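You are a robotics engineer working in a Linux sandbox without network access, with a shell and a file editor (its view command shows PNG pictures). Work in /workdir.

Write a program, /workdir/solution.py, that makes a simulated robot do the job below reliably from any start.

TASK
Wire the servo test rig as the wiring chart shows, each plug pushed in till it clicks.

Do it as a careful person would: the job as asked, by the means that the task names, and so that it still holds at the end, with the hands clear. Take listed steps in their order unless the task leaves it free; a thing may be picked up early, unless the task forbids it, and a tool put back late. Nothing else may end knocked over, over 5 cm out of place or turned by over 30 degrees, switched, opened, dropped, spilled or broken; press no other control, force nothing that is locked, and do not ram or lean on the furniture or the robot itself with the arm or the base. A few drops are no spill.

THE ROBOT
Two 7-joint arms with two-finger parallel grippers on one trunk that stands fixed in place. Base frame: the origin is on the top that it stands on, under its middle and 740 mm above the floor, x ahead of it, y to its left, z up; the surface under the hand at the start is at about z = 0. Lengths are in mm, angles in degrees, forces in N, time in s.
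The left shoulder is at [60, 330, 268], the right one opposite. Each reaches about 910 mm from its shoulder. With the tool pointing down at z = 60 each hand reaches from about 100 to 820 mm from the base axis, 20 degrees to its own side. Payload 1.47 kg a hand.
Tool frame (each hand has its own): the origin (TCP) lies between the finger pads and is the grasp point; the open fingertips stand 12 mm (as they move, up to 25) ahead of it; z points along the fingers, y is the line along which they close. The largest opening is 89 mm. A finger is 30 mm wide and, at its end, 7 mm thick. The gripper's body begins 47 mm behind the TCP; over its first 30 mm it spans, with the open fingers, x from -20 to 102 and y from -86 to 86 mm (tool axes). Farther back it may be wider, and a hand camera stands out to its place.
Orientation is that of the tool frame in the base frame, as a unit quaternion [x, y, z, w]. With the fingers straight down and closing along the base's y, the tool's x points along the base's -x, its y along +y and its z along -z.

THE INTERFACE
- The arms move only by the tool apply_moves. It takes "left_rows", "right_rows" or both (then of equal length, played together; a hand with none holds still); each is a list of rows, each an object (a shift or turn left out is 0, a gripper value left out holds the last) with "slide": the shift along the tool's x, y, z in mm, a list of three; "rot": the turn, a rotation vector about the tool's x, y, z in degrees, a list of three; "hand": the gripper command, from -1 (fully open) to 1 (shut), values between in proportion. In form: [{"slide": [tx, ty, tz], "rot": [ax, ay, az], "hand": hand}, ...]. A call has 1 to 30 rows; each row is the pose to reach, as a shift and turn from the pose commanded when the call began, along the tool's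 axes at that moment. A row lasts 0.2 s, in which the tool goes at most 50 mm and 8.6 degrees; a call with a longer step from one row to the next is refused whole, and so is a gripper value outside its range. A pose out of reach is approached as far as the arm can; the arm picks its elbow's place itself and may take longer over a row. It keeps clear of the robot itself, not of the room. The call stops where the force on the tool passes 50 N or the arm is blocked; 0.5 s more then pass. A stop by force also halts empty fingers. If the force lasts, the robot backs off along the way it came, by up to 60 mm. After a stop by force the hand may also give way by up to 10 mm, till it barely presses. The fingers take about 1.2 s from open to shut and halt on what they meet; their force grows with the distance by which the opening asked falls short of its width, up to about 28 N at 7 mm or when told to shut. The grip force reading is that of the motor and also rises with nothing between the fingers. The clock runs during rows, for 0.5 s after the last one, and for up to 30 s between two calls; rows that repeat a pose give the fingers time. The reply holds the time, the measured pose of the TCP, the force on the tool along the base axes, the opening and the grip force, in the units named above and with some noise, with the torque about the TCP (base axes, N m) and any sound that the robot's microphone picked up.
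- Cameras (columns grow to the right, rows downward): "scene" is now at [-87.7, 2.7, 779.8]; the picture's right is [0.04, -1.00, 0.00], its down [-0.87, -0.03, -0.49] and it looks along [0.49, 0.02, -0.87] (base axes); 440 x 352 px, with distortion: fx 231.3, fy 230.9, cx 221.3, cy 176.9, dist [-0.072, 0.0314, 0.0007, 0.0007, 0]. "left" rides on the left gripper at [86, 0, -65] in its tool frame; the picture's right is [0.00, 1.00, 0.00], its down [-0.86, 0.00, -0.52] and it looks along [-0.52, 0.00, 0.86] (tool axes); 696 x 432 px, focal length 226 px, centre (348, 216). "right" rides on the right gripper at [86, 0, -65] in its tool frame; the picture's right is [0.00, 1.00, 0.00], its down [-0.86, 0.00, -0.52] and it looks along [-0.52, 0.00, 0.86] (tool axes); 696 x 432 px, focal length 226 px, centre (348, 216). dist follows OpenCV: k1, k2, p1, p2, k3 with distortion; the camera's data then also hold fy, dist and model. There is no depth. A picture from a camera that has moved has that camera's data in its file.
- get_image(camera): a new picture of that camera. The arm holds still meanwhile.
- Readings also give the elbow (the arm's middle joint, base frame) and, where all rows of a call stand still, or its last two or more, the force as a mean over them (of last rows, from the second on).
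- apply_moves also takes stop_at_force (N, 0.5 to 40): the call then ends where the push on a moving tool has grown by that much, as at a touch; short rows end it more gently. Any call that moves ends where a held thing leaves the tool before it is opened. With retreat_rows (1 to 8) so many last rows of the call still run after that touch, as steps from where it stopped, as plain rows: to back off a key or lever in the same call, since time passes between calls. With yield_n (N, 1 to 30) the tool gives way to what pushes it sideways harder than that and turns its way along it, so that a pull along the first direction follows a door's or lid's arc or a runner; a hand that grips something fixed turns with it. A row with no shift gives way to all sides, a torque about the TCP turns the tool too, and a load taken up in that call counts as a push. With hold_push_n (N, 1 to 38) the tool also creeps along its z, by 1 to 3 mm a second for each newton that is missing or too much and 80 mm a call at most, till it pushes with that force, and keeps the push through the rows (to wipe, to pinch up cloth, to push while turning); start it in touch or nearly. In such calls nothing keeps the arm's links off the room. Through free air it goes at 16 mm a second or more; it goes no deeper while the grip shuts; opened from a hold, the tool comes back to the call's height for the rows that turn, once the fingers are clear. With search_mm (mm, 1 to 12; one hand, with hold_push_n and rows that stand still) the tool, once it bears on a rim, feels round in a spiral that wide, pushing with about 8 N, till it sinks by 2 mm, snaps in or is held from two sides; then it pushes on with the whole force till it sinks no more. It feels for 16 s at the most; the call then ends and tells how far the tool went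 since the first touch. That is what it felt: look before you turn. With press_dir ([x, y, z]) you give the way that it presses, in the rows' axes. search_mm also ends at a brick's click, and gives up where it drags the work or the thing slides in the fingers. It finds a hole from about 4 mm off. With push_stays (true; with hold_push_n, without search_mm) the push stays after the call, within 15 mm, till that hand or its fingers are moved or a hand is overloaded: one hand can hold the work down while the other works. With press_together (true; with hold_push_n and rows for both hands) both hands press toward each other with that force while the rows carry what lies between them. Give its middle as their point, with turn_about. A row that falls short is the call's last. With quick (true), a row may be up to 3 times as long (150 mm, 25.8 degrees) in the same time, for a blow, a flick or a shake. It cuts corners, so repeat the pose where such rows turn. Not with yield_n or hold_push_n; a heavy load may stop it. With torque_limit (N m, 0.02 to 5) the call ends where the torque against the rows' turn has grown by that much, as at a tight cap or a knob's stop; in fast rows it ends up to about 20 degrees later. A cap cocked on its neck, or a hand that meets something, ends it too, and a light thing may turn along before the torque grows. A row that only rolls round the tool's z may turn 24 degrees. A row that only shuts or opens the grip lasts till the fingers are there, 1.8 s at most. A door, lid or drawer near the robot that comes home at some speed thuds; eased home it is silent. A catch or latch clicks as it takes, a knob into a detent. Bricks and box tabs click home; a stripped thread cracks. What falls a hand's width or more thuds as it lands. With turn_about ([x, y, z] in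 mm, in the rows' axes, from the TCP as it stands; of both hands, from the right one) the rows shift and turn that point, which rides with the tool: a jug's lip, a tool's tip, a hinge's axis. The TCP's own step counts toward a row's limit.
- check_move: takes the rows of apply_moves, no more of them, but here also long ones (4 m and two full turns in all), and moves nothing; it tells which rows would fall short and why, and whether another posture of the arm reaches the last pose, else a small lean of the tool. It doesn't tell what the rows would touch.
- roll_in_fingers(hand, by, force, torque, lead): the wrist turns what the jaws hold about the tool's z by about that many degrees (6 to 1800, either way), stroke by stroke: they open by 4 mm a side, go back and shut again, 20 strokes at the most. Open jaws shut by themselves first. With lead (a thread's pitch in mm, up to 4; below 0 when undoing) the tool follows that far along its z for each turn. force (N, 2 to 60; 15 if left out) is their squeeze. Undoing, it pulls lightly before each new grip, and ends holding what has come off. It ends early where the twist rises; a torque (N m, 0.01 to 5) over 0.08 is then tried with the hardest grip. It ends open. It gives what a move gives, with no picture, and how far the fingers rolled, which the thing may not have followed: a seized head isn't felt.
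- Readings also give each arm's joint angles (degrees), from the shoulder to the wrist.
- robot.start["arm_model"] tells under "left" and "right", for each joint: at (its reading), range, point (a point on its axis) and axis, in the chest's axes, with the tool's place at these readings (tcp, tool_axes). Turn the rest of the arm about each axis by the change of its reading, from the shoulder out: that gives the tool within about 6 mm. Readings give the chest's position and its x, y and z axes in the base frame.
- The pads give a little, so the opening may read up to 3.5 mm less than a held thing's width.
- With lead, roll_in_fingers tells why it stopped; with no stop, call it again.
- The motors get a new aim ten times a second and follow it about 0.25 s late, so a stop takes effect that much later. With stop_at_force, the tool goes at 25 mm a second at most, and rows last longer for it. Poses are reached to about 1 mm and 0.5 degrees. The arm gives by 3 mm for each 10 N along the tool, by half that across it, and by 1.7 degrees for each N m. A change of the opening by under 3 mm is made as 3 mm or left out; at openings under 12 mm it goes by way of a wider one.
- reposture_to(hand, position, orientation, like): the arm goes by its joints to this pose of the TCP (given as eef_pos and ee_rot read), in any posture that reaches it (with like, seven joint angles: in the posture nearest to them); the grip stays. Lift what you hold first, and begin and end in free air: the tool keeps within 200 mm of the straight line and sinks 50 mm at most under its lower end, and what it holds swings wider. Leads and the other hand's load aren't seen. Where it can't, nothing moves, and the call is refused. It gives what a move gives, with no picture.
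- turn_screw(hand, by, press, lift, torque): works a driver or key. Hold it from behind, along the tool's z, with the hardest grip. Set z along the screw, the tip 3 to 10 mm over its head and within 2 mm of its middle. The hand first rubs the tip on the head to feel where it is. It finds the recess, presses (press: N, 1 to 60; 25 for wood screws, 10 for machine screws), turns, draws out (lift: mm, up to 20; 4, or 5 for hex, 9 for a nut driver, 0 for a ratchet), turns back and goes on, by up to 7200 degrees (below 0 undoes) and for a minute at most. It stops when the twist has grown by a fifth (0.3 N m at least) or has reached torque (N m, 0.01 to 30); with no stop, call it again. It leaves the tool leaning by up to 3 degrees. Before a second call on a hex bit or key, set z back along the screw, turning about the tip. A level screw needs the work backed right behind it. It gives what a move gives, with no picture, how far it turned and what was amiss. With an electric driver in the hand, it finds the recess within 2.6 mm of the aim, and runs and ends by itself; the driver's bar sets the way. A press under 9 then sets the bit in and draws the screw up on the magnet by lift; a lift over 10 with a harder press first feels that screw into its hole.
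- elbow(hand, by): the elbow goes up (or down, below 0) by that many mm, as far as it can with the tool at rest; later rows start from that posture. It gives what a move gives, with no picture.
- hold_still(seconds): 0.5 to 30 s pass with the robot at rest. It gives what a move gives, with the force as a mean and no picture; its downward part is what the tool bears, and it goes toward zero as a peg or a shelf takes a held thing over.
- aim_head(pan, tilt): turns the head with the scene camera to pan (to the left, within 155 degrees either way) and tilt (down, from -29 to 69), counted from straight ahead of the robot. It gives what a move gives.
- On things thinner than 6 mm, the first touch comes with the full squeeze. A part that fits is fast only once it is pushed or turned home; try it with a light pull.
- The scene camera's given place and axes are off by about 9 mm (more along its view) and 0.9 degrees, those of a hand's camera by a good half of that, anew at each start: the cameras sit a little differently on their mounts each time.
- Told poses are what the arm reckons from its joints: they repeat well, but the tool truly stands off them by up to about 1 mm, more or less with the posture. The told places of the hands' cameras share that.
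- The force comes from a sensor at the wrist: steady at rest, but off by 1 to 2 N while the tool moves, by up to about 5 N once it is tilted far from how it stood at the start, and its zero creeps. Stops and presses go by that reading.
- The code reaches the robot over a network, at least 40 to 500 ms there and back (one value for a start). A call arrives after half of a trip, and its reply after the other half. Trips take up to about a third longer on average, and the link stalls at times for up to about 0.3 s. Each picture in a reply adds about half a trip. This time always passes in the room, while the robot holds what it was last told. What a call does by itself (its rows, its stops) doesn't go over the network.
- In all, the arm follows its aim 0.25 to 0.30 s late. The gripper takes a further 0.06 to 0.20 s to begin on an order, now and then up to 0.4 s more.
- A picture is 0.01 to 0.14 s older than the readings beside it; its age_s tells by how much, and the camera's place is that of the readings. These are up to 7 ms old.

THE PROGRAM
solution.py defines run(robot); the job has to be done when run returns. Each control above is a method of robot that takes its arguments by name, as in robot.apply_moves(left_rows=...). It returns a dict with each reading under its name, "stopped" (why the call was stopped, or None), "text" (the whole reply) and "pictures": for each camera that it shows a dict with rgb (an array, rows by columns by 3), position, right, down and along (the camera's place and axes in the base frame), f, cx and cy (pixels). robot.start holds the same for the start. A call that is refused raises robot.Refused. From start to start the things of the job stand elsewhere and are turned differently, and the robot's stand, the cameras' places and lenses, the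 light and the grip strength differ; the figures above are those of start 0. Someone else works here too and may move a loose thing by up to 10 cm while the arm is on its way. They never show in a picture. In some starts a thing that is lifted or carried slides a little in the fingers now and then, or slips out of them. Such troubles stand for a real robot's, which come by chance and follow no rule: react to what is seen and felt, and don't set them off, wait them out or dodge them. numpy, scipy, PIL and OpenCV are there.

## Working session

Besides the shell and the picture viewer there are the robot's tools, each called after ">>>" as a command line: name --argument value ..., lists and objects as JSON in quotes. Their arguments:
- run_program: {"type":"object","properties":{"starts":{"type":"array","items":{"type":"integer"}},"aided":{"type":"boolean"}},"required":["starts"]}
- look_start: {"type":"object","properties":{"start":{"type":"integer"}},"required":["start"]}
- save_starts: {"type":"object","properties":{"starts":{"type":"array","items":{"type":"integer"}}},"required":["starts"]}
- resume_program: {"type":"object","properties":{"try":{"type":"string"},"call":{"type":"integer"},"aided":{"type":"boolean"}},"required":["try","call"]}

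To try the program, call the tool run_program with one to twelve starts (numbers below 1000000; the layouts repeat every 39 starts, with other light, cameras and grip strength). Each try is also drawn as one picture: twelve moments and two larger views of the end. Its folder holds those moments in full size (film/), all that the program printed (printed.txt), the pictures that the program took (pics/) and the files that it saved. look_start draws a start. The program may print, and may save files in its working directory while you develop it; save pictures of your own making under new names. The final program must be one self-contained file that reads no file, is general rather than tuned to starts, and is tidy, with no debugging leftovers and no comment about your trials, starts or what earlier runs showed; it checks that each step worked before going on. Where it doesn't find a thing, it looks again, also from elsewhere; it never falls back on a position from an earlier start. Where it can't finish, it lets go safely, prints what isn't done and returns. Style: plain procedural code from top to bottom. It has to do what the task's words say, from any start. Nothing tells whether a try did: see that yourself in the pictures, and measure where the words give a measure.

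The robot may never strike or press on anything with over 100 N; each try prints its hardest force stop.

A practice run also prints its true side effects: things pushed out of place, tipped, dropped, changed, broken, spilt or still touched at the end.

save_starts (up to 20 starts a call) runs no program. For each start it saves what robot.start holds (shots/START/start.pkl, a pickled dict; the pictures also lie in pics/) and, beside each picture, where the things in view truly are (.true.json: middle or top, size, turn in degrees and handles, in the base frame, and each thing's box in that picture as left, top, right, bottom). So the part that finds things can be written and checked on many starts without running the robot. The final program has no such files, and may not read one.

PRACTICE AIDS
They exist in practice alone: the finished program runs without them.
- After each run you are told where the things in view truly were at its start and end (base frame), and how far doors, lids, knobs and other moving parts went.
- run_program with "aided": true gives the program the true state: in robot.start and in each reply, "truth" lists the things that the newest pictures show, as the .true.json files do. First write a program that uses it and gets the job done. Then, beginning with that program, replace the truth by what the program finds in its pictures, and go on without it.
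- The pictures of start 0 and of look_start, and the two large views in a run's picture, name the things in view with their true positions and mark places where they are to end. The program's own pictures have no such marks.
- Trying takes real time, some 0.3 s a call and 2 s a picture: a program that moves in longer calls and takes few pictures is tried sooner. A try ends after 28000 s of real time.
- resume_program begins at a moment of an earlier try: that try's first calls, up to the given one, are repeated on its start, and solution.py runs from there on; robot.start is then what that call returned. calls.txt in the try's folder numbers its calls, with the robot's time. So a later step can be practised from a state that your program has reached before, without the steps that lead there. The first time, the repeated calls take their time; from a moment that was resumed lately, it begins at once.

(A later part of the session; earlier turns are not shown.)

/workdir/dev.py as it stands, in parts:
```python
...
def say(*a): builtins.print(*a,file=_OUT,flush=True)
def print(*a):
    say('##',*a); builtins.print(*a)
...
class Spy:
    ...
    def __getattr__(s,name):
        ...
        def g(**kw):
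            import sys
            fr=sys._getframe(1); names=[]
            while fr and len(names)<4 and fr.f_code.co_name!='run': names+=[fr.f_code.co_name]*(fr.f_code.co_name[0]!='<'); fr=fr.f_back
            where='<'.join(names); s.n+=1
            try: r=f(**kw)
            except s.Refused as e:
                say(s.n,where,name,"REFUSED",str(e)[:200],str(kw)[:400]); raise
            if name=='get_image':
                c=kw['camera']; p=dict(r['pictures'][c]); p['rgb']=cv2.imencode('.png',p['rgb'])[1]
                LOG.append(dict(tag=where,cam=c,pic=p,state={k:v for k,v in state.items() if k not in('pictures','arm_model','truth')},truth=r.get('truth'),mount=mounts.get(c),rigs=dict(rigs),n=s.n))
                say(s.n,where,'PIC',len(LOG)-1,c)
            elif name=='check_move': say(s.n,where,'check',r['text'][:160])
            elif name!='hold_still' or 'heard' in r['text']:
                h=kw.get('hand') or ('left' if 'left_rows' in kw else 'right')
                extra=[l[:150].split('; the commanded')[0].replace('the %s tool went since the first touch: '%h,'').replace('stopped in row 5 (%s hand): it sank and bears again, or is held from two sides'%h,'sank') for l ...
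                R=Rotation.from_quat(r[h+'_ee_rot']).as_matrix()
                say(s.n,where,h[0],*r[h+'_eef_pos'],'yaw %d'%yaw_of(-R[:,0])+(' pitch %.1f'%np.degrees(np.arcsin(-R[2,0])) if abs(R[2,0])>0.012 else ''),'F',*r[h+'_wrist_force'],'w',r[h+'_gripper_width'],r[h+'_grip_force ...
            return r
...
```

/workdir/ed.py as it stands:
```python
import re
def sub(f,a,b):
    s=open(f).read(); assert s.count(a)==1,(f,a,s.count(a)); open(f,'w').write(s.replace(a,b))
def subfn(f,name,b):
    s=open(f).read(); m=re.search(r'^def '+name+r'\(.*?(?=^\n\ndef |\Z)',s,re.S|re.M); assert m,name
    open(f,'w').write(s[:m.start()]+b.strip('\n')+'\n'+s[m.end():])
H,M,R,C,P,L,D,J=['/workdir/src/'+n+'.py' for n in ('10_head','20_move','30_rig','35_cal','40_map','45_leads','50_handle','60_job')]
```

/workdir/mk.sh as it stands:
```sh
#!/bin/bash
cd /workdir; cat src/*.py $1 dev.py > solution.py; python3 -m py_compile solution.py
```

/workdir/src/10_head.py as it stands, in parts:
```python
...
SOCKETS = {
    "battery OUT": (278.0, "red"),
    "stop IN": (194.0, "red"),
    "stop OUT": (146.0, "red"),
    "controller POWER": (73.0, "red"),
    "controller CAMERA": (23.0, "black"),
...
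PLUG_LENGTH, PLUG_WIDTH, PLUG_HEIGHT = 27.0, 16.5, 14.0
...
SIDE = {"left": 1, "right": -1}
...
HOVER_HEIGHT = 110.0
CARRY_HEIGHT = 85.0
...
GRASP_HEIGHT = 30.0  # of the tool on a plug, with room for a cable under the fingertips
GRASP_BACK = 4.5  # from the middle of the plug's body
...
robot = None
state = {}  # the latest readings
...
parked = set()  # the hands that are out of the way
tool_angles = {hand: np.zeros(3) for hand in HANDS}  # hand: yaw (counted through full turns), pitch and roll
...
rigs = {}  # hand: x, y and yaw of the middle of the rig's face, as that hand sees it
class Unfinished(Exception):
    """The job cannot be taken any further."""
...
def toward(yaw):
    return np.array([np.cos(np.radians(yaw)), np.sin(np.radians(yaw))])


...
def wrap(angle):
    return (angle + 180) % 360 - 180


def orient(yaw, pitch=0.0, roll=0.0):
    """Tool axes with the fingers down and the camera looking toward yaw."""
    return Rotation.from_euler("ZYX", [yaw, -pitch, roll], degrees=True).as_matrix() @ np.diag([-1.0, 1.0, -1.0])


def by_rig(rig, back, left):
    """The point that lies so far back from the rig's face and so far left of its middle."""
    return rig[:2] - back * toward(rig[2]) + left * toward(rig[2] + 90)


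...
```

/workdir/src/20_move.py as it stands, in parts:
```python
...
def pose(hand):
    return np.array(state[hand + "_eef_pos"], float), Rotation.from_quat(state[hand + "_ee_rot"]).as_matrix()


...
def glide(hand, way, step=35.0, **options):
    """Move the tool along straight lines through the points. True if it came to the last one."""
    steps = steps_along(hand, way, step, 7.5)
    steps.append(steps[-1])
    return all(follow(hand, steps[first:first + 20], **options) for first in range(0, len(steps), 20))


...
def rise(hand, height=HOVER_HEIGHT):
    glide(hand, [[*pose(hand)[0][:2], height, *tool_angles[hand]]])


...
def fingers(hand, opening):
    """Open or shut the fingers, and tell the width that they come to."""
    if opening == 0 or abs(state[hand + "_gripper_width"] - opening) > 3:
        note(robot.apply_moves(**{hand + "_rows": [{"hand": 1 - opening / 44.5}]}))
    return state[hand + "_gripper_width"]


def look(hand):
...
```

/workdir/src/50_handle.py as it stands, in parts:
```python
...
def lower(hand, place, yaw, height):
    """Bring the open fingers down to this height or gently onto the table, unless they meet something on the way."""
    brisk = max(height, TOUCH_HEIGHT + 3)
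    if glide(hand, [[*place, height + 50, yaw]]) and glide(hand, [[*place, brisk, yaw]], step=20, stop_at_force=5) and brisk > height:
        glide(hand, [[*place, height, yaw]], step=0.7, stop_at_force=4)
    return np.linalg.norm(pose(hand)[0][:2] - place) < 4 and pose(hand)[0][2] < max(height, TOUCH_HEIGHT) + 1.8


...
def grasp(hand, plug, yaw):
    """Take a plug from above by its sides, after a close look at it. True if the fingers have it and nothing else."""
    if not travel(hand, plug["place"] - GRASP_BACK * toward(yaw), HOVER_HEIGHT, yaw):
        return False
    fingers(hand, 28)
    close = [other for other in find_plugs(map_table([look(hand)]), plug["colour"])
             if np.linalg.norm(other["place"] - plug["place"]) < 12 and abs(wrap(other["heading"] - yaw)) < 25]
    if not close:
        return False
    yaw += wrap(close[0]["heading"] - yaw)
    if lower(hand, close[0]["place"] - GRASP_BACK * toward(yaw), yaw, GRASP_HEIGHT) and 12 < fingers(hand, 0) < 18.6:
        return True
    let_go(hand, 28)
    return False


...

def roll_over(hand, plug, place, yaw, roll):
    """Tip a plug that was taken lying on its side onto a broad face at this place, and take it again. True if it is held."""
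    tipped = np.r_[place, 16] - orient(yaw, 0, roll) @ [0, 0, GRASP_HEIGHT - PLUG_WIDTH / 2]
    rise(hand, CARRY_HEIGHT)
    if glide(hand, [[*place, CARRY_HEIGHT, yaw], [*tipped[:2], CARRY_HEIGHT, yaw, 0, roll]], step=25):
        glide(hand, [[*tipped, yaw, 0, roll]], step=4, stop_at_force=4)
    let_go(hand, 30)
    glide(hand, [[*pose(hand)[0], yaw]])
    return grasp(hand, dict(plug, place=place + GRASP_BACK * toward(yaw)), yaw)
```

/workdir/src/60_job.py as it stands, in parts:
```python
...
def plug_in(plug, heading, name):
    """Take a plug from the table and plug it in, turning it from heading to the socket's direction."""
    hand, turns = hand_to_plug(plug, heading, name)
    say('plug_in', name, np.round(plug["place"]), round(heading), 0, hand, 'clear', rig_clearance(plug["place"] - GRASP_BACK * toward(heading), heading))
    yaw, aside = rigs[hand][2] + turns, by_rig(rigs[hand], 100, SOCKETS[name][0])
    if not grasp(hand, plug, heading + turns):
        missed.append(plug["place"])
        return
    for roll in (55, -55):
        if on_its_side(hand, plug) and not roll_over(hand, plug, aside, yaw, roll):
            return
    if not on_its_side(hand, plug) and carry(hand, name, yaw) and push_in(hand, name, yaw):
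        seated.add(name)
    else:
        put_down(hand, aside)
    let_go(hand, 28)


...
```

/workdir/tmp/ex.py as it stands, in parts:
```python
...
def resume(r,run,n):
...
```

```bash
cd /workdir && cut -c1-250 runs/035_start1053/log.txt | head -20; for r in 034_start1072 034_start1076; do python3 ev.py $r | cut -c1-200; done; grep -n 'fingers<grasp' runs/034_start1076/log.txt | cut -c1-150 | head -30
```

```text
1 yt PIC 0 scene
start [([394.0, 256.0, 7.0], 90, 170, [0.0, 14.0]), ([290.0, 248.0, 8.0], 93, 82, [-1.0, 16.0]), ([404.0, -527.0, 7.0], 90, -5, [0.0, 14.0]), ([403.0, -618.0, 7.0], 90, -2, [0.0, 14.0])]
[-82.78140536   0.23757076  -0.09619841] -359.97194048583776
2 follow<glide<rise r 328.5 -390.3 84.9 yaw -82 F 0.7 0.0 1.1 w 0.0 21.1 j -10 -3 -108 t 2981.9  
3 follow<glide r 343.0 -218.0 86.1 yaw 0 F -0.9 -0.5 1.2 w 0.0 20.5 j 68 -102 -175 t 2986.5 ELBOW [3.0, -605.2, 368.0] 
4 follow<glide r 344.2 -217.7 37.4 yaw 0 F -0.9 -0.3 1.4 w 0.0 20.9 j 74 -114 -175 t 2987.7 ELBOW [29.9, -616.0, 345.9] 
5 follow<glide r 342.7 -217.3 29.5 yaw 0 F -0.8 -0.4 1.5 w 0.0 20.6 j 71 -116 -166 t 2990.3 ELBOW [7.0, -622.0, 288.1] 
6 yt PIC 1 scene
down [([394.0, 256.0, 7.0], 90, 170, [0.0, 14.0]), ([290.0, 248.0, 8.0], 93, 82, [-1.0, 16.0]), ([404.0, -527.0, 7.0], 90, -5, [0.0, 14.0]), ([403.0, -618.0, 7.0], 90, -2, [0.0, 14.0])]
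8 look PIC 2 right
9 fingers r 342.6 -217.2 29.5 yaw 0 F -0.8 -0.3 1.4 w 19.9 0.1 j 71 -116 -166 t 2993.1 ELBOW [7.0, -622.0, 288.1] 
10 yt PIC 3 scene
open [([394.0, 256.0, 7.0], 90, 170, [0.0, 14.0]), ([290.0, 248.0, 8.0], 93, 82, [-1.0, 16.0]), ([404.0, -527.0, 7.0], 90, -5, [0.0, 14.0]), ([403.0, -618.0, 7.0], 90, -2, [0.0, 14.0])]
12 look PIC 4 right
13 follow<glide r 342.2 -249.8 52.4 yaw 0 F -0.8 -0.3 1.4 w 19.9 0.1 j 62 -110 -167 t 2996.9 ELBOW [-34.1, -611.8, 276.0] 
14 yt PIC 5 scene
back [([394.0, 256.0, 7.0], 90, 170, [0.0, 14.0]), ([290.0, 248.0, 8.0], 93, 82, [-1.0, 16.0]), ([404.0, -527.0, 7.0], 90, -5, [0.0, 14.0]), ([403.0, -618.0, 7.0], 90, -2, [0.0, 14.0])]
16 look PIC 6 right
17 follow<glide r 342.6 -249.5 110.8 yaw 0 F 0.6 -0.3 1.2 w 19.9 0.0 j 79 -65 -124 t 3000.6  
18 yt PIC 7 scene
== 034_start1072
S20 (5,8) 
  pinch yellow 33 right 0 [133 -62] -87 [ 248 -615] -95 @25 S27 (5,7) 
  pinch yellow 33 right 0 [204 175] -113 [ 248 -480] -95 @32 S34 (5,7) 
  stop IN [400 239] h10 l c16 @39 ok 
  battery OUT [386 317] h16 l c25 @42 ok S46 (4,7) 
  stop OUT [311  39] h34 l c84 @51 ok 
  pinch red 28 left -29 [359 -10] -33 [323 66] 0 @54 gaps0.5,None@56 
  controller POWER [372  60] h-14 l c41 @57 ok S61 (3,7) 
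  controller CAMERA [ 355 -253] h15 r c57 @66 ok 
  camera USB [ 335 -188] h-62 r c46 @69 ok gaps-3.5,-4.0@72 S73 (2,7) 
  controller BUS [ 400 -437] h-3 r c61 @78 ok 
  shoulder IN [ 305 -240] h-69 r c74 @81 ok S85 (1,6) 
  shoulder OUT [ 405 -579] h-6 r c200 @90 ok 
  elbow IN [ 299 -396] h-64 r c81 @93 ok gaps0.0,-4.0@99 
  ## All ten plugs have clicked home.
== 034_start1076
S20 (5,11) 
  pinch yellow 30 right 2 [ 228 -178] -79 [ 241 -617] -90 @25 S27 (5,9) 
  pinch yellow 33 right 0 [206 136] -271 [ 249 -480] -275 @32 S34 (4,12) S40 (5,21) 
  battery OUT [292 243] h4 l c130 @45 WIDTH#210:14.0 ok 
  stop IN [251 164] h-79 r c127 @48 ok S52 (4,11) 
  stop OUT [342  54] h-4 l c81 @57 ok 
  controller POWER [344 -20] h-45 l c44 @60 ok S64 (3,10) 
  controller CAMERA [ 264 -141] h-52 l c120 @69 ok 
  camera USB [ 259 -176] h-85 r c121 @72 ok S76 (2,11) 
  controller BUS [ 404 -442] h-5 r c63 @81 ok 
  shoulder IN [ 307 -240] h-69 r c72 @84 ok S88 (1,10) 
  shoulder OUT [ 397 -589] h-12 r c207 @93 ok 
  elbow IN [ 320 -430] h-66 r c77 @96 ok gaps0.0,-4.5@102 
  ## All ten plugs have clicked home.
170:205 fingers<grasp<plug_in<first_end l 287.3 243.1 109.4 yaw 4 F -1.5 -0.2 0.0 w 28.3 0.0 j 36 -18 -144 t 412.2  
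174:210 fingers<grasp<plug_in<first_end l 287.6 243.4 30.6 yaw 7 F -0.9 -0.1 0.6 w 14.0 28.0 j 37 -21 -142 t 422.0  
194:230 fingers<grasp<plug_in<second_end r 249.4 169.4 110.6 yaw -78 F 0.6 0.4 -0.3 w 28.1 0.1 j 67 3 -31 t 464.9  
198:235 fingers<grasp<plug_in<second_end r 250.5 169.8 29.7 yaw -77 F 1.2 0.4 0.0 w 16.9 28.1 j 68 1 -32 t 473.6  
239:281 fingers<grasp<plug_in<first_end l 338.7 54.0 110.7 yaw -4 F -0.9 0.4 0.3 w 28.3 0.0 j 44 0 -140 t 572.4  
243:286 fingers<grasp<plug_in<first_end l 336.9 55.1 30.8 yaw -4 F -1.0 -0.2 0.8 w 17.2 27.3 j 44 1 -139 t 581.5  
259:302 fingers<grasp<plug_in<second_end l 340.3 -16.5 110.4 yaw -45 F -1.1 0.3 0.2 w 27.6 0.1 j 55 -4 -174 t 615.8  
263:307 fingers<grasp<plug_in<second_end l 340.5 -16.1 29.2 yaw -47 F -0.7 0.0 0.3 w 17.2 28.0 j 46 5 -174 t 624.4  
300:349 fingers<grasp<plug_in<first_end l 260.7 -138.6 109.5 yaw -52 F -0.8 0.3 0.4 w 27.6 0.1 j 49 19 -161 t 711.1  
304:354 fingers<grasp<plug_in<first_end l 261.0 -138.6 30.4 yaw -54 F -1.2 0.5 0.6 w 17.2 27.7 j 50 18 -159 t 719.8  
322:372 fingers<grasp<plug_in<second_end r 258.7 -171.8 110.3 yaw -85 F 0.3 0.7 -0.1 w 28.1 0.1 j 40 -1 -56 t 759.5  
326:377 fingers<grasp<plug_in<second_end r 259.3 -170.9 29.3 yaw -85 F 0.8 0.7 0.1 w 17.2 28.3 j 39 -1 -55 t 768.0  
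364:420 fingers<grasp<plug_in<first_end r 399.7 -441.1 110.2 yaw -5 F 0.7 0.1 0.0 w 27.6 0.0 j 48 -67 -168 t 856.0  
368:425 fingers<grasp<plug_in<first_end r 399.6 -439.9 29.4 yaw -4 F 0.2 0.4 0.3 w 17.2 27.8 j 78 -102 -158 t 865.7  
385:442 fingers<grasp<plug_in<second_end r 304.9 -234.8 109.3 yaw -68 F 0.5 0.4 0.4 w 28.1 0.0 j 23 -2 -89 t 899.9  
389:447 fingers<grasp<plug_in<second_end r 305.8 -235.0 29.2 yaw -71 F 0.4 0.5 0.4 w 17.2 27.8 j 23 -2 -87 t 908.6  
425:488 fingers<grasp<plug_in<first_end r 392.2 -588.0 110.9 yaw -11 F 0.5 0.1 0.5 w 28.3 0.1 j 56 -88 -167 t 993.8  
429:493 fingers<grasp<plug_in<first_end r 393.7 -586.1 30.2 yaw -11 F 0.4 0.1 0.3 w 17.2 27.8 j 66 -104 -162 t 1002.5  
447:511 fingers<grasp<plug_in<second_end r 317.2 -425.5 109.0 yaw -66 F 0.1 -0.3 0.0 w 27.6 0.0 j -18 -2 -133 t 1047.2  
451:516 fingers<grasp<plug_in<second_end r 317.6 -425.0 29.2 yaw -67 F 0.1 0.0 0.2 w 17.2 27.9 j -18 -3 -132 t 1055.5  
```

```bash
cd /workdir && cat > ex10.py <<'E'
def yt(tag):
    T=robot.get_image(camera='scene')['truth']; p=pose('left')[0]
    say(tag,[(np.round(q['centre'],1).tolist(),q['tilt'],round(q['yaw']+90),q['foot_top_z']) for q in T if 'plug' in q['name'] and q['name'][0]=='p' and np.linalg.norm(q['centre'][:2]-p[:2])<130])
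def run(r):
    resume(r,'034_start1076',0); hand='left'; parked.add('right')
    yt('start'); say(state['left_gripper_width'])
    for roll in (ROLL,-ROLL,ROLL,ROLL):
        yaw=0; place=by_rig(rigs[hand],110,278)
        tipped = np.r_[place, 17] - orient(yaw, 0, roll) @ [0, 0, GRASP_HEIGHT - PLUG_WIDTH / 2]
        rise(hand, CARRY_HEIGHT)
        if glide(hand, [[*place, CARRY_HEIGHT, yaw], [*tipped[:2], CARRY_HEIGHT, yaw, 0, roll],[*tipped[:2], tipped[2]+8, yaw, 0, roll]], step=25):
            glide(hand, [[*tipped, yaw, 0, roll]], step=1, stop_at_force=4)
        yt('down'); look(hand)
        fingers(hand,state[hand+'_gripper_width']+6)
        yt('open'); look(hand)
        p,a=pose(hand)
        glide(hand,[[*(p-40*a[:,2]),yaw,0,roll]],step=5)
        yt('back'); look(hand)
        glide(hand,[[*pose(hand)[0][:2],HOVER_HEIGHT,yaw]])
        yt('up')
        ok=grasp(hand,dict(colour='red',place=place+GRASP_BACK*toward(yaw)),yaw); say('RESULT',roll,ok,state['left_gripper_width'])
        if not ok: break
ROLL=55
E
cat exr.py ex10.py > tmp/ex.py; ./mk.sh tmp/ex.py
```

```text
(no output)
```

>>> resume_program --try "034_start1076" --call 210 --aided true

```text
start 1076: the program ran to its end; ended at 494 s after 48 calls; force stops 0; side effects: none; picture: runs/036_start1076/film.png
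truly, at the start (base frame, mm): power lead middle [241.0, 20.0, 3.0]; power plug middle [342.0, 54.0, 7.0], turned -93.0 degrees; power plug middle [337.0, -26.0, 7.0], turned -93.0 degrees; bus lead middle [266.0, 138.0, 3.0]; bus plug middle [367.0, 178.0, 7.0], turned -90.0 degrees; bus plug middle [367.0, 98.0, 7.0], turned -90.0 degrees; camera lead middle [179.0, -201.0, 3.0]; camera plug middle [272.0, -149.0, 7.0], turned -83.0 degrees; camera plug middle [282.0, -228.0, 7.0], turned -83.0 degrees; power lead middle [186.0, 208.0, 4.0]; power plug middle [291.0, 230.0, 7.0], turned -101.0 degrees; power plug middle [276.0, 150.0, 8.0], turned -100.0 degrees; bus lead middle [287.0, -166.0, 3.0]; bus plug middle [388.0, -126.0, 7.0], turned -90.0 degrees; bus plug middle [388.0, -206.0, 7.0], turned -90.0 degrees; wiring chart middle [625.0, 0.0, 133.0], turned -90.0 degrees
truly, at the end (base frame, mm): power lead middle [241.0, 20.0, 3.0]; power plug middle [342.0, 54.0, 7.0], turned -93.0 degrees; power plug middle [337.0, -26.0, 7.0], turned -93.0 degrees; bus lead middle [303.0, -480.0, 3.0]; bus plug middle [406.0, -440.0, 7.0], turned -96.0 degrees; bus plug middle [400.0, -536.0, 7.0], turned -94.0 degrees; camera lead middle [183.0, -100.0, 3.0]; camera plug middle [263.0, -142.0, 7.0], turned -143.0 degrees; camera plug middle [250.0, -186.0, 7.0], turned -127.0 degrees; power lead middle [208.0, 267.0, 3.0]; power plug middle [334.0, 265.0, 7.0], turned -107.0 degrees; power plug middle [238.0, 158.0, 7.0], turned -139.0 degrees; bus lead middle [294.0, -614.0, 3.0]; bus plug middle [399.0, -588.0, 7.0], turned -103.0 degrees; bus plug middle [388.0, -674.0, 7.0], turned -97.0 degrees; spare wheel middle [360.0, -770.0, 13.0], turned 40.0 degrees
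```

```bash
cd /workdir && grep -v PIC runs/036*/log.txt | cut -c1-220 | head -70
```

```text
start [([291.0, 244.0, 9.0], 90, 161, [0.0, 17.0]), ([249.0, 169.0, 14.0], 62, 53, [-4.0, 33.0])]
14.0
2 follow<glide<rise l 287.9 242.7 85.0 yaw 7 F -1.1 0.2 0.0 w 14.0 28.4 j 36 -19 -141 t 424.2  
3 follow<glide l 332.7 260.6 37.2 yaw 0 F 0.6 2.6 -0.2 w 14.0 27.7 j 42 1 -106 t 427.9  
4 follow<glide l 332.5 260.4 29.9 yaw 0 F 0.8 2.4 -0.2 w 14.0 28.1 j 41 1 -106 t 430.6  
down [([336.0, 278.0, 17.0], 90, 0, [7.0, 28.0])]
8 fingers l 332.4 260.5 29.9 yaw 0 F 0.8 2.6 -0.3 w 20.0 0.1 j 41 1 -106 t 434.5  
open [([337.0, 280.0, 12.0], 97, -14, [-1.0, 26.0])]
12 follow<glide l 332.6 227.7 53.1 yaw 0 F 0.8 2.5 -0.3 w 20.0 0.0 j 43 3 -107 t 439.8  
back [([334.0, 274.0, 7.0], 90, -15, [0.0, 14.0]), ([238.0, 158.0, 7.0], 90, -47, [0.0, 14.0])]
16 follow<glide l 332.2 227.8 110.2 yaw 0 F -0.7 -0.1 -0.1 w 20.0 0.1 j 35 -16 -153 t 445.0  
up [([334.0, 274.0, 7.0], 90, -15, [0.0, 14.0]), ([238.0, 158.0, 7.0], 90, -47, [0.0, 14.0])]
18 follow<glide<rise<hop l 331.9 228.1 189.1 yaw 0 F -0.7 0.0 0.3 w 20.0 0.0 j 35 -14 -152 t 447.2  
19 reposture<hop<travel<grasp l 332.4 278.6 189.6 yaw 14 F -1.0 0.4 0.2 w 20.0 0.1 j 29 -17 -145 t 448.5  
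20 follow<glide<hop<travel l 332.5 278.2 110.4 yaw 0 F -0.6 0.2 0.1 w 20.0 0.1 j 32 -23 -157 t 450.6  
21 fingers<grasp l 332.5 278.2 110.4 yaw 0 F -0.5 0.4 0.3 w 28.1 0.0 j 32 -23 -157 t 452.0  
24 follow<glide<lower<grasp l 329.5 275.1 79.9 yaw -15 F -0.7 -0.1 0.4 w 28.1 0.1 j 36 -28 -170 t 457.5  
25 follow<glide<lower<grasp l 330.6 275.6 29.8 yaw -14 F -0.6 0.2 0.3 w 28.1 0.1 j 39 -31 -172 t 460.7  
26 fingers<grasp l 330.4 275.5 29.8 yaw -14 F -0.6 0.2 0.3 w 17.2 28.1 j 39 -31 -172 t 462.4  
RESULT 55 True 17.2
27 follow<glide<rise l 330.1 275.6 85.2 yaw -14 F -0.7 0.1 0.1 w 17.2 27.5 j 36 -28 -170 t 463.9  
28 follow<glide l 332.7 295.6 37.0 yaw 0 F -1.3 -0.4 0.4 w 17.2 27.7 j 56 -111 -175 t 467.4 ELBOW [-63.0, 600.9, 279.2] 
29 follow<glide l 332.4 295.6 30.3 yaw 0 F -1.1 -0.6 0.5 w 16.9 27.3 j 54 -112 -172 t 470.1 ELBOW [-71.1, 595.9, 244.0] 
down [([337.0, 277.0, 17.0], 90, 0, [6.0, 28.0])]
33 fingers l 332.4 295.4 30.6 yaw 0 F -1.0 -0.9 1.6 w 22.9 0.2 j 54 -112 -172 t 474.0 ELBOW [-71.1, 596.0, 244.0] 
open [([334.0, 265.0, 7.0], 90, -17, [0.0, 14.0])]
37 follow<glide l 331.9 329.1 52.6 yaw 0 F -1.3 -0.6 0.4 w 22.9 0.0 j 51 -106 -174 t 479.3 ELBOW [-83.8, 589.9, 254.0] 
back [([334.0, 265.0, 7.0], 90, -17, [0.0, 14.0])]
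41 follow<glide l 332.6 328.5 110.7 yaw 0 F -1.1 -0.1 0.0 w 22.9 0.0 j 64 -65 -135 t 484.5  
up [([334.0, 265.0, 7.0], 90, -17, [0.0, 14.0])]
43 follow<glide<rise<hop l 332.7 328.5 189.2 yaw 0 F -0.8 0.4 0.1 w 22.9 0.1 j 64 -52 -136 t 486.8  
44 reposture<hop<travel<grasp l 332.4 278.1 189.5 yaw 14 F -1.0 0.3 0.2 w 22.9 0.0 j 33 -21 -142 t 488.5  
45 follow<glide<hop<travel l 333.0 278.8 110.3 yaw 0 F -0.9 0.2 0.1 w 22.9 0.0 j 36 -28 -154 t 490.6  
46 fingers<grasp l 333.0 278.8 110.3 yaw 0 F -0.8 0.2 0.0 w 28.1 0.0 j 36 -28 -154 t 491.9  
RESULT -55 False 28.1
```

```bash
cd /workdir && cat > tmp/e2.py <<'E'
exec(open('ed.py').read())
subfn(D,'roll_over','''
def roll_over(hand, plug, place, yaw, roll):
    """Tip a plug that was taken lying on its side onto a broad face at this place, and take it again. True if it is held."""
    along = orient(yaw, 0, roll)[:, 2]
    tipped = np.r_[place, 17.5] - (GRASP_HEIGHT - PLUG_WIDTH / 2) * along
    rise(hand, CARRY_HEIGHT)
    if glide(hand, [[*place, CARRY_HEIGHT, yaw], [*tipped[:2], CARRY_HEIGHT, yaw, 0, roll], [*tipped[:2], tipped[2] + 8, yaw, 0, roll]], step=25):
        glide(hand, [[*tipped, yaw, 0, roll]], step=1, stop_at_force=4)
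    fingers(hand, PLUG_HEIGHT + 6)
    glide(hand, [[*(pose(hand)[0] - 40 * along), *tool_angles[hand]]], step=5)
    glide(hand, [[*pose(hand)[0][:2], HOVER_HEIGHT, *tool_angles[hand]], [*place, HOVER_HEIGHT, yaw]])
    return grasp(hand, dict(plug, place=place + GRASP_BACK * toward(yaw)), yaw)
''')
sub(D,'''             if np.linalg.norm(other["place"] - plug["place"]) < 12 and abs(wrap(other["heading"] - yaw)) < 25]
    if not close:
        return False
    yaw += wrap(close[0]["heading"] - yaw)
    if lower(hand, close[0]["place"] - GRASP_BACK''','''             if np.linalg.norm(other["place"] - plug["place"]) < 16 and abs(wrap(other["heading"] - yaw)) < 30]
    if not close:
        return False
    yaw += wrap(close[0]["heading"] - yaw)
    if lower(hand, close[0]["place"] - GRASP_BACK''')
sub(J,'for roll in (55, -55):','for roll in (55 * SIDE[hand], -55 * SIDE[hand]):')
sub(J,'by_rig(rigs[hand], 100, SOCKETS[name][0])','by_rig(rigs[hand], 110, SOCKETS[name][0])')
E
python3 tmp/e2.py; ./mk.sh; python3 -c "
for l in (0,22,2,5): print(l,[s for s in range(1100,1140) if s%39==l])"
```

```text
0 [1131]
22 [1114]
2 [1133]
5 [1136]
```

```bash
cd /workdir && python3 - <<'E'
s=open('dev.py').read()
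s=s.replace("where='<'.join(names); s.n+=1\n","where='<'.join(names); s.n+=1\n            if s.n==1400: raise Unfinished('development limit on calls')\n")
open('dev.py','w').write(s)
E
./mk.sh; nproc
```

```text
2
```

>>> run_program --starts '[1131,1114,1093,1094,1095,1096,1097,1098]'

```text
start 1131: the program ran to its end; ended at 2185 s after 1213 calls; force stops 1, the hardest at 53 N; side effects: none; picture: runs/037_start1131/film.png
truly, at the start (base frame, mm): power lead middle [257.0, 71.0, 3.0]; power plug middle [363.0, 88.0, 7.0], turned -103.0 degrees; power plug middle [345.0, 10.0, 7.0], turned -103.0 degrees; bus lead middle [233.0, 224.0, 4.0]; bus plug middle [343.0, 212.0, 8.0], turned -119.0 degrees; bus plug middle [301.0, 143.0, 7.0], turned -117.0 degrees; camera lead middle [216.0, -237.0, 3.0]; camera plug middle [291.0, -160.0, 7.0], turned -66.0 degrees; camera plug middle [323.0, -234.0, 7.0], turned -66.0 degrees; power lead middle [228.0, 240.0, 5.0]; power plug middle [262.0, 333.0, 7.0], turned -50.0 degrees; power plug middle [344.0, 275.0, 7.0], turned -60.0 degrees; bus lead middle [290.0, -72.0, 3.0]; bus plug middle [394.0, -42.0, 7.0], turned -96.0 degrees; bus plug middle [387.0, -122.0, 7.0], turned -96.0 degrees; wiring chart middle [625.0, 50.0, 133.0], turned -90.0 degrees
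truly, at the end (base frame, mm): power lead middle [331.0, 159.0, 20.0]; power plug middle [429.0, 196.0, 36.0], turned -90.0 degrees; power plug middle [429.0, 123.0, 36.0], turned -90.0 degrees; bus lead middle [372.0, 31.0, 32.0]; bus plug middle [397.0, 207.0, 19.0], turned -8.0 degrees; bus plug middle [430.0, -118.0, 36.0], turned -91.0 degrees; camera lead middle [334.0, 12.0, 18.0]; camera plug middle [428.0, 73.0, 36.0], turned -90.0 degrees; camera plug middle [428.0, -51.0, 36.0], turned -91.0 degrees; power lead middle [364.0, 234.0, 28.0]; power plug middle [428.0, 327.0, 36.0], turned -88.0 degrees; power plug middle [429.0, 243.0, 36.0], turned -88.0 degrees; bus lead middle [302.0, -567.0, 3.0]; bus plug middle [402.0, -530.0, 7.0], turned -97.0 degrees; bus plug middle [401.0, -617.0, 7.0], turned -92.0 degrees; spare wheel middle [360.0, -720.0, 13.0], turned 40.0 degrees
Stopped: no plug goes into controller BUS
Not plugged: controller BUS, shoulder OUT, elbow IN

start 1114: the program ran to its end; ended at 1455 s after 701 calls; force stops 0; side effects: none; picture: runs/037_start1114/film.png
truly, at the start (base frame, mm): power lead middle [234.0, 101.0, 4.0]; power plug middle [341.0, 149.0, 7.0], turned -82.0 degrees; power plug middle [322.0, 65.0, 7.0], turned -83.0 degrees; bus lead middle [236.0, 248.0, 3.0]; bus plug middle [338.0, 275.0, 7.0], turned -96.0 degrees; bus plug middle [335.0, 206.0, 7.0], turned -95.0 degrees; camera lead middle [292.0, -159.0, 3.0]; camera plug middle [398.0, -143.0, 7.0], turned -103.0 degrees; camera plug middle [379.0, -221.0, 7.0], turned -103.0 degrees; power lead middle [273.0, 341.0, 3.0]; power plug middle [356.0, 409.0, 7.0], turned -72.0 degrees; power plug middle [380.0, 332.0,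 7.0], turned -75.0 degrees; bus lead middle [228.0, 11.0, 4.0]; bus plug middle [325.0, 23.0, 7.0], turned -111.0 degrees; bus plug middle [323.0, -61.0, 7.0], turned -109.0 degrees; wiring chart middle [625.0, 102.0, 133.0], turned -88.0 degrees
truly, at the end (base frame, mm): power lead middle [332.0, 206.0, 22.0]; power plug middle [429.0, 173.0, 36.0], turned 91.0 degrees; power plug middle [428.0, 245.0, 35.0], turned 92.0 degrees; bus lead middle [335.0, 9.0, 19.0]; bus plug middle [431.0, 73.0, 36.0], turned -90.0 degrees; bus plug middle [430.0, -68.0, 36.0], turned -90.0 degrees; camera lead middle [334.0, 61.0, 18.0]; camera plug middle [429.0, 123.0, 36.0], turned -90.0 degrees; camera plug middle [429.0, -1.0, 36.0], turned -90.0 degrees; power lead middle [332.0, 335.0, 19.0]; power plug middle [429.0, 378.0, 36.0], turned -90.0 degrees; power plug middle [429.0, 294.0, 36.0], turned -90.0 degrees; bus lead middle [332.0, -148.0, 19.0]; bus plug middle [430.0, -112.0, 36.0], turned -90.0 degrees; bus plug middle [430.0, -185.0, 36.0], turned -90.0 degrees; spare wheel middle [360.0, -670.0, 13.0], turned 40.0 degrees
All ten plugs have clicked home.

start 1093: the program ran to its end; ended at 1003 s after 520 calls; force stops 0; side effects: none; picture: runs/037_start1093/film.png
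truly, at the start (base frame, mm): power lead middle [255.0, 94.0, 3.0]; power plug middle [358.0, 127.0, 7.0], turned -94.0 degrees; power plug middle [350.0, 47.0, 7.0], turned -95.0 degrees; bus lead middle [256.0, 42.0, 4.0]; bus plug middle [359.0, 89.0, 7.0], turned -84.0 degrees; bus plug middle [354.0, 9.0, 7.0], turned -87.0 degrees; camera lead middle [203.0, -136.0, 3.0]; camera plug middle [310.0, -134.0, 7.0], turned -111.0 degrees; camera plug middle [282.0, -208.0, 7.0], turned -111.0 degrees; power lead middle [233.0, 236.0, 3.0]; power plug middle [301.0, 318.0, 7.0], turned -62.0 degrees; power plug middle [339.0, 248.0, 7.0], turned -62.0 degrees; bus lead middle [281.0, -122.0, 4.0]; bus plug middle [382.0, -81.0, 7.0], turned -90.0 degrees; bus plug middle [382.0, -161.0, 7.0], turned -90.0 degrees; wiring chart middle [617.0, 2.0, 133.0], turned -90.0 degrees
truly, at the end (base frame, mm): power lead middle [332.0, 110.0, 19.0]; power plug middle [429.0, 146.0, 36.0], turned -90.0 degrees; power plug middle [429.0, 73.0, 36.0], turned -90.0 degrees; bus lead middle [334.0, -97.0, 21.0]; bus plug middle [430.0, -27.0, 36.0], turned -90.0 degrees; bus plug middle [430.0, -168.0, 36.0], turned -90.0 degrees; camera lead middle [333.0, -39.0, 18.0]; camera plug middle [428.0, 23.0, 36.0], turned -90.0 degrees; camera plug middle [429.0, -101.0, 36.0], turned -90.0 degrees; power lead middle [332.0, 236.0, 19.0]; power plug middle [429.0, 278.0, 36.0], turned -90.0 degrees; power plug middle [429.0, 194.0, 36.0], turned -90.0 degrees; bus lead middle [332.0, -247.0, 19.0]; bus plug middle [430.0, -212.0, 36.0], turned -90.0 degrees; bus plug middle [430.0, -285.0, 36.0], turned -90.0 degrees; spare wheel middle [360.0, -770.0, 13.0], turned 40.0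 degrees
All ten plugs have clicked home.

start 1094: the program ran to its end; ended at 1016 s after 521 calls; force stops 0; side effects: none; picture: runs/037_start1094/film.png
truly, at the start (base frame, mm): power lead middle [240.0, -11.0, 3.0]; power plug middle [328.0, 49.0, 7.0], turned -78.0 degrees; power plug middle [345.0, -29.0, 7.0], turned -78.0 degrees; bus lead middle [292.0, 137.0, 3.0]; bus plug middle [393.0, 177.0, 7.0], turned -90.0 degrees; bus plug middle [392.0, 97.0, 7.0], turned -90.0 degrees; camera lead middle [254.0, -287.0, 3.0]; camera plug middle [355.0, -251.0, 7.0], turned -92.0 degrees; camera plug middle [351.0, -331.0, 7.0], turned -92.0 degrees; power lead middle [274.0, 333.0, 3.0]; power plug middle [381.0, 330.0, 7.0], turned -114.0 degrees; power plug middle [349.0, 257.0, 7.0], turned -114.0 degrees; bus lead middle [288.0, -140.0, 3.0]; bus plug middle [389.0, -100.0, 7.0], turned -91.0 degrees; bus plug middle [389.0, -180.0, 7.0], turned -91.0 degrees; wiring chart middle [625.0, 0.0, 133.0], turned -90.0 degrees
truly, at the end (base frame, mm): power lead middle [331.0, 110.0, 18.0]; power plug middle [429.0, 146.0, 36.0], turned -90.0 degrees; power plug middle [429.0, 73.0, 35.0], turned -90.0 degrees; bus lead middle [334.0, -97.0, 20.0]; bus plug middle [430.0, -27.0, 36.0], turned -90.0 degrees; bus plug middle [430.0, -168.0, 36.0], turned -90.0 degrees; camera lead middle [333.0, -39.0, 19.0]; camera plug middle [428.0, 23.0, 37.0], turned -89.0 degrees; camera plug middle [428.0, -101.0, 36.0], turned -90.0 degrees; power lead middle [332.0, 236.0, 19.0]; power plug middle [429.0, 278.0, 36.0], turned -90.0 degrees; power plug middle [429.0, 194.0, 36.0], turned -90.0 degrees; bus lead middle [332.0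, -248.0, 19.0]; bus plug middle [430.0, -212.0, 36.0], turned -90.0 degrees; bus plug middle [430.0, -285.0, 36.0], turned -90.0 degrees; spare wheel middle [360.0, -770.0, 13.0], turned 40.0 degrees
All ten plugs have clicked home.

start 1095: the program ran to its end; ended at 990 s after 521 calls; force stops 0; side effects: none; picture: runs/037_start1095/film.png
truly, at the start (base frame, mm): power lead middle [260.0, 91.0, 4.0]; power plug middle [357.0, 137.0, 7.0], turned -87.0 degrees; power plug middle [361.0, 57.0, 7.0], turned -87.0 degrees; bus lead middle [199.0, 29.0, 3.0]; bus plug middle [289.0, 89.0, 7.0], turned -78.0 degrees; bus plug middle [306.0, 10.0, 7.0], turned -78.0 degrees; camera lead middle [208.0, -210.0, 3.0]; camera plug middle [313.0, -193.0, 7.0], turned -103.0 degrees; camera plug middle [295.0, -271.0, 7.0], turned -103.0 degrees; power lead middle [238.0, 299.0, 3.0]; power plug middle [343.0, 320.0, 7.0], turned -101.0 degrees; power plug middle [327.0, 241.0, 7.0], turned -101.0 degrees; bus lead middle [295.0, -77.0, 3.0]; bus plug middle [391.0, -27.0, 7.0], turned -84.0 degrees; bus plug middle [399.0, -107.0, 7.0], turned -84.0 degrees; wiring chart middle [620.0, -4.0, 133.0], turned -92.0 degrees
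truly, at the end (base frame, mm): power lead middle [332.0, 110.0, 19.0]; power plug middle [429.0, 146.0, 36.0], turned -90.0 degrees; power plug middle [429.0, 73.0, 36.0], turned -90.0 degrees; bus lead middle [334.0, -97.0, 21.0]; bus plug middle [430.0, -27.0, 36.0], turned -90.0 degrees; bus plug middle [430.0, -168.0, 36.0], turned -90.0 degrees; camera lead middle [333.0, -39.0, 18.0]; camera plug middle [429.0, 23.0, 36.0], turned -90.0 degrees; camera plug middle [428.0, -101.0, 36.0], turned -90.0 degrees; power lead middle [332.0, 236.0, 19.0]; power plug middle [429.0, 278.0, 36.0], turned -90.0 degrees; power plug middle [429.0, 194.0, 36.0], turned -90.0 degrees; bus lead middle [332.0, -248.0, 19.0]; bus plug middle [430.0, -212.0, 36.0], turned -90.0 degrees; bus plug middle [430.0, -285.0, 36.0], turned -90.0 degrees; spare wheel middle [360.0, -770.0, 13.0], turned 40.0 degrees
All ten plugs have clicked home.

start 1096: the program ran to its end; ended at 2305 s after 1240 calls; force stops 0; side effects: none; picture: runs/037_start1096/film.png
truly, at the start (base frame, mm): power lead middle [295.0, 112.0, 4.0]; power plug middle [391.0, 146.0, 7.0], turned -96.0 degrees; power plug middle [397.0, 68.0, 7.0], turned -94.0 degrees; bus lead middle [288.0, 133.0, 3.0]; bus plug middle [385.0, 190.0, 7.0], turned -80.0 degrees; bus plug middle [390.0, 109.0, 7.0], turned -79.0 degrees; camera lead middle [243.0, -169.0, 3.0]; camera plug middle [344.0, -135.0, 7.0], turned -94.0 degrees; camera plug middle [339.0, -215.0, 7.0], turned -94.0 degrees; power lead middle [251.0, 347.0, 3.0]; power plug middle [353.0, 378.0, 7.0], turned -95.0 degrees; power plug middle [346.0, 299.0, 7.0], turned -95.0 degrees; bus lead middle [289.0, -62.0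, 3.0]; bus plug middle [387.0, -16.0, 7.0], turned -87.0 degrees; bus plug middle [392.0, -96.0, 7.0], turned -87.0 degrees; wiring chart middle [616.0, 97.0, 133.0], turned -90.0 degrees
truly, at the end (base frame, mm): power lead middle [331.0, 210.0, 19.0]; power plug middle [429.0, 246.0, 36.0], turned -90.0 degrees; power plug middle [429.0, 173.0, 36.0], turned -90.0 degrees; bus lead middle [334.0, 4.0, 18.0]; bus plug middle [430.0, 73.0, 36.0], turned -89.0 degrees; bus plug middle [430.0, -67.0, 36.0], turned -91.0 degrees; camera lead middle [361.0, 60.0, 39.0]; camera plug middle [428.0, 123.0, 36.0], turned -90.0 degrees; camera plug middle [428.0, -1.0, 37.0], turned -90.0 degrees; power lead middle [332.0, 336.0, 19.0]; power plug middle [429.0, 378.0, 36.0], turned -90.0 degrees; power plug middle [429.0, 294.0, 36.0], turned -90.0 degrees; bus lead middle [332.0, -143.0, 18.0]; bus plug middle [430.0, -111.0, 36.0], turned -93.0 degrees; bus plug middle [430.0, -185.0, 36.0], turned -90.0 degrees; spare wheel middle [360.0, -670.0, 13.0], turned 40.0 degrees
All ten plugs have clicked home.

start 1097: the program ran to its end; ended at 879 s after 519 calls; force stops 0; side effects: none; picture: runs/037_start1097/film.png
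truly, at the start (base frame, mm): power lead middle [246.0, 15.0, 3.0]; power plug middle [348.0, 47.0, 7.0], turned -95.0 degrees; power plug middle [341.0, -33.0, 7.0], turned -95.0 degrees; bus lead middle [288.0, 153.0, 3.0]; bus plug middle [393.0, 177.0, 7.0], turned -99.0 degrees; bus plug middle [381.0, 98.0, 7.0], turned -99.0 degrees; camera lead middle [259.0, -210.0, 4.0]; camera plug middle [368.0, -224.0, 8.0], turned -117.0 degrees; camera plug middle [324.0, -291.0, 7.0], turned -118.0 degrees; power lead middle [248.0, 310.0, 3.0]; power plug middle [355.0, 315.0, 7.0], turned -109.0 degrees; power plug middle [329.0, 240.0, 7.0], turned -109.0 degrees; bus lead middle [285.0, -163.0, 4.0]; bus plug middle [362.0, -86.0, 7.0], turned -67.0 degrees; bus plug middle [394.0, -159.0, 7.0], turned -67.0 degrees; wiring chart middle [625.0, 0.0, 133.0], turned -90.0 degrees
truly, at the end (base frame, mm): power lead middle [332.0, 110.0, 19.0]; power plug middle [429.0, 146.0, 36.0], turned -90.0 degrees; power plug middle [429.0, 73.0, 36.0], turned -90.0 degrees; bus lead middle [334.0, -97.0, 20.0]; bus plug middle [430.0, -27.0, 36.0], turned -90.0 degrees; bus plug middle [430.0, -168.0, 36.0], turned -90.0 degrees; camera lead middle [333.0, -39.0, 18.0]; camera plug middle [428.0, 23.0, 36.0], turned -90.0 degrees; camera plug middle [428.0, -101.0, 35.0], turned -90.0 degrees; power lead middle [332.0, 235.0, 19.0]; power plug middle [429.0, 278.0, 36.0], turned -90.0 degrees; power plug middle [429.0, 194.0, 36.0], turned -90.0 degrees; bus lead middle [332.0, -247.0, 19.0]; bus plug middle [430.0, -212.0, 36.0], turned -90.0 degrees; bus plug middle [430.0, -285.0, 36.0], turned -90.0 degrees; spare wheel middle [360.0, -770.0, 13.0], turned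 40.0 degrees
All ten plugs have clicked home.

start 1098: the program ran to its end; ended at 1006 s after 604 calls; force stops 0; side effects: none; picture: runs/037_start1098/film.png
truly, at the start (base frame, mm): power lead middle [277.0, 48.0, 4.0]; power plug middle [375.0, 17.0, 7.0], turned -131.0 degrees; power plug middle [336.0, -41.0, 7.0], turned -126.0 degrees; bus lead middle [280.0, 117.0, 4.0]; bus plug middle [388.0, 149.0, 7.0], turned -90.0 degrees; bus plug middle [373.0, 82.0, 8.0], turned -84.0 degrees; camera lead middle [278.0, -321.0, 3.0]; camera plug middle [367.0, -262.0, 7.0], turned -79.0 degrees; camera plug middle [383.0, -341.0, 7.0], turned -79.0 degrees; power lead middle [246.0, 277.0, 3.0]; power plug middle [346.0, 315.0, 7.0], turned -91.0 degrees; power plug middle [345.0, 235.0, 7.0], turned -91.0 degrees; bus lead middle [259.0, -124.0, 3.0]; bus plug middle [367.0, -116.0, 7.0], turned -108.0 degrees; bus plug middle [343.0, -193.0, 7.0], turned -108.0 degrees; wiring chart middle [625.0, 0.0, 133.0], turned -90.0 degrees
truly, at the end (base frame, mm): power lead middle [332.0, 112.0, 22.0]; power plug middle [429.0, 73.0, 36.0], turned 90.0 degrees; power plug middle [429.0, 146.0, 36.0], turned 89.0 degrees; bus lead middle [334.0, -97.0, 21.0]; bus plug middle [430.0, -27.0, 36.0], turned -90.0 degrees; bus plug middle [430.0, -168.0, 36.0], turned -90.0 degrees; camera lead middle [333.0, -40.0, 18.0]; camera plug middle [428.0, 23.0, 36.0], turned -89.0 degrees; camera plug middle [429.0, -101.0, 36.0], turned -90.0 degrees; power lead middle [332.0, 236.0, 19.0]; power plug middle [429.0, 278.0, 36.0], turned -90.0 degrees; power plug middle [429.0, 194.0, 36.0], turned -90.0 degrees; bus lead middle [332.0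, -248.0, 19.0]; bus plug middle [430.0, -212.0, 36.0], turned -90.0 degrees; bus plug middle [430.0, -285.0, 36.0], turned -90.0 degrees; spare wheel middle [360.0, -770.0, 13.0], turned 40.0 degrees
All ten plugs have clicked home.
```

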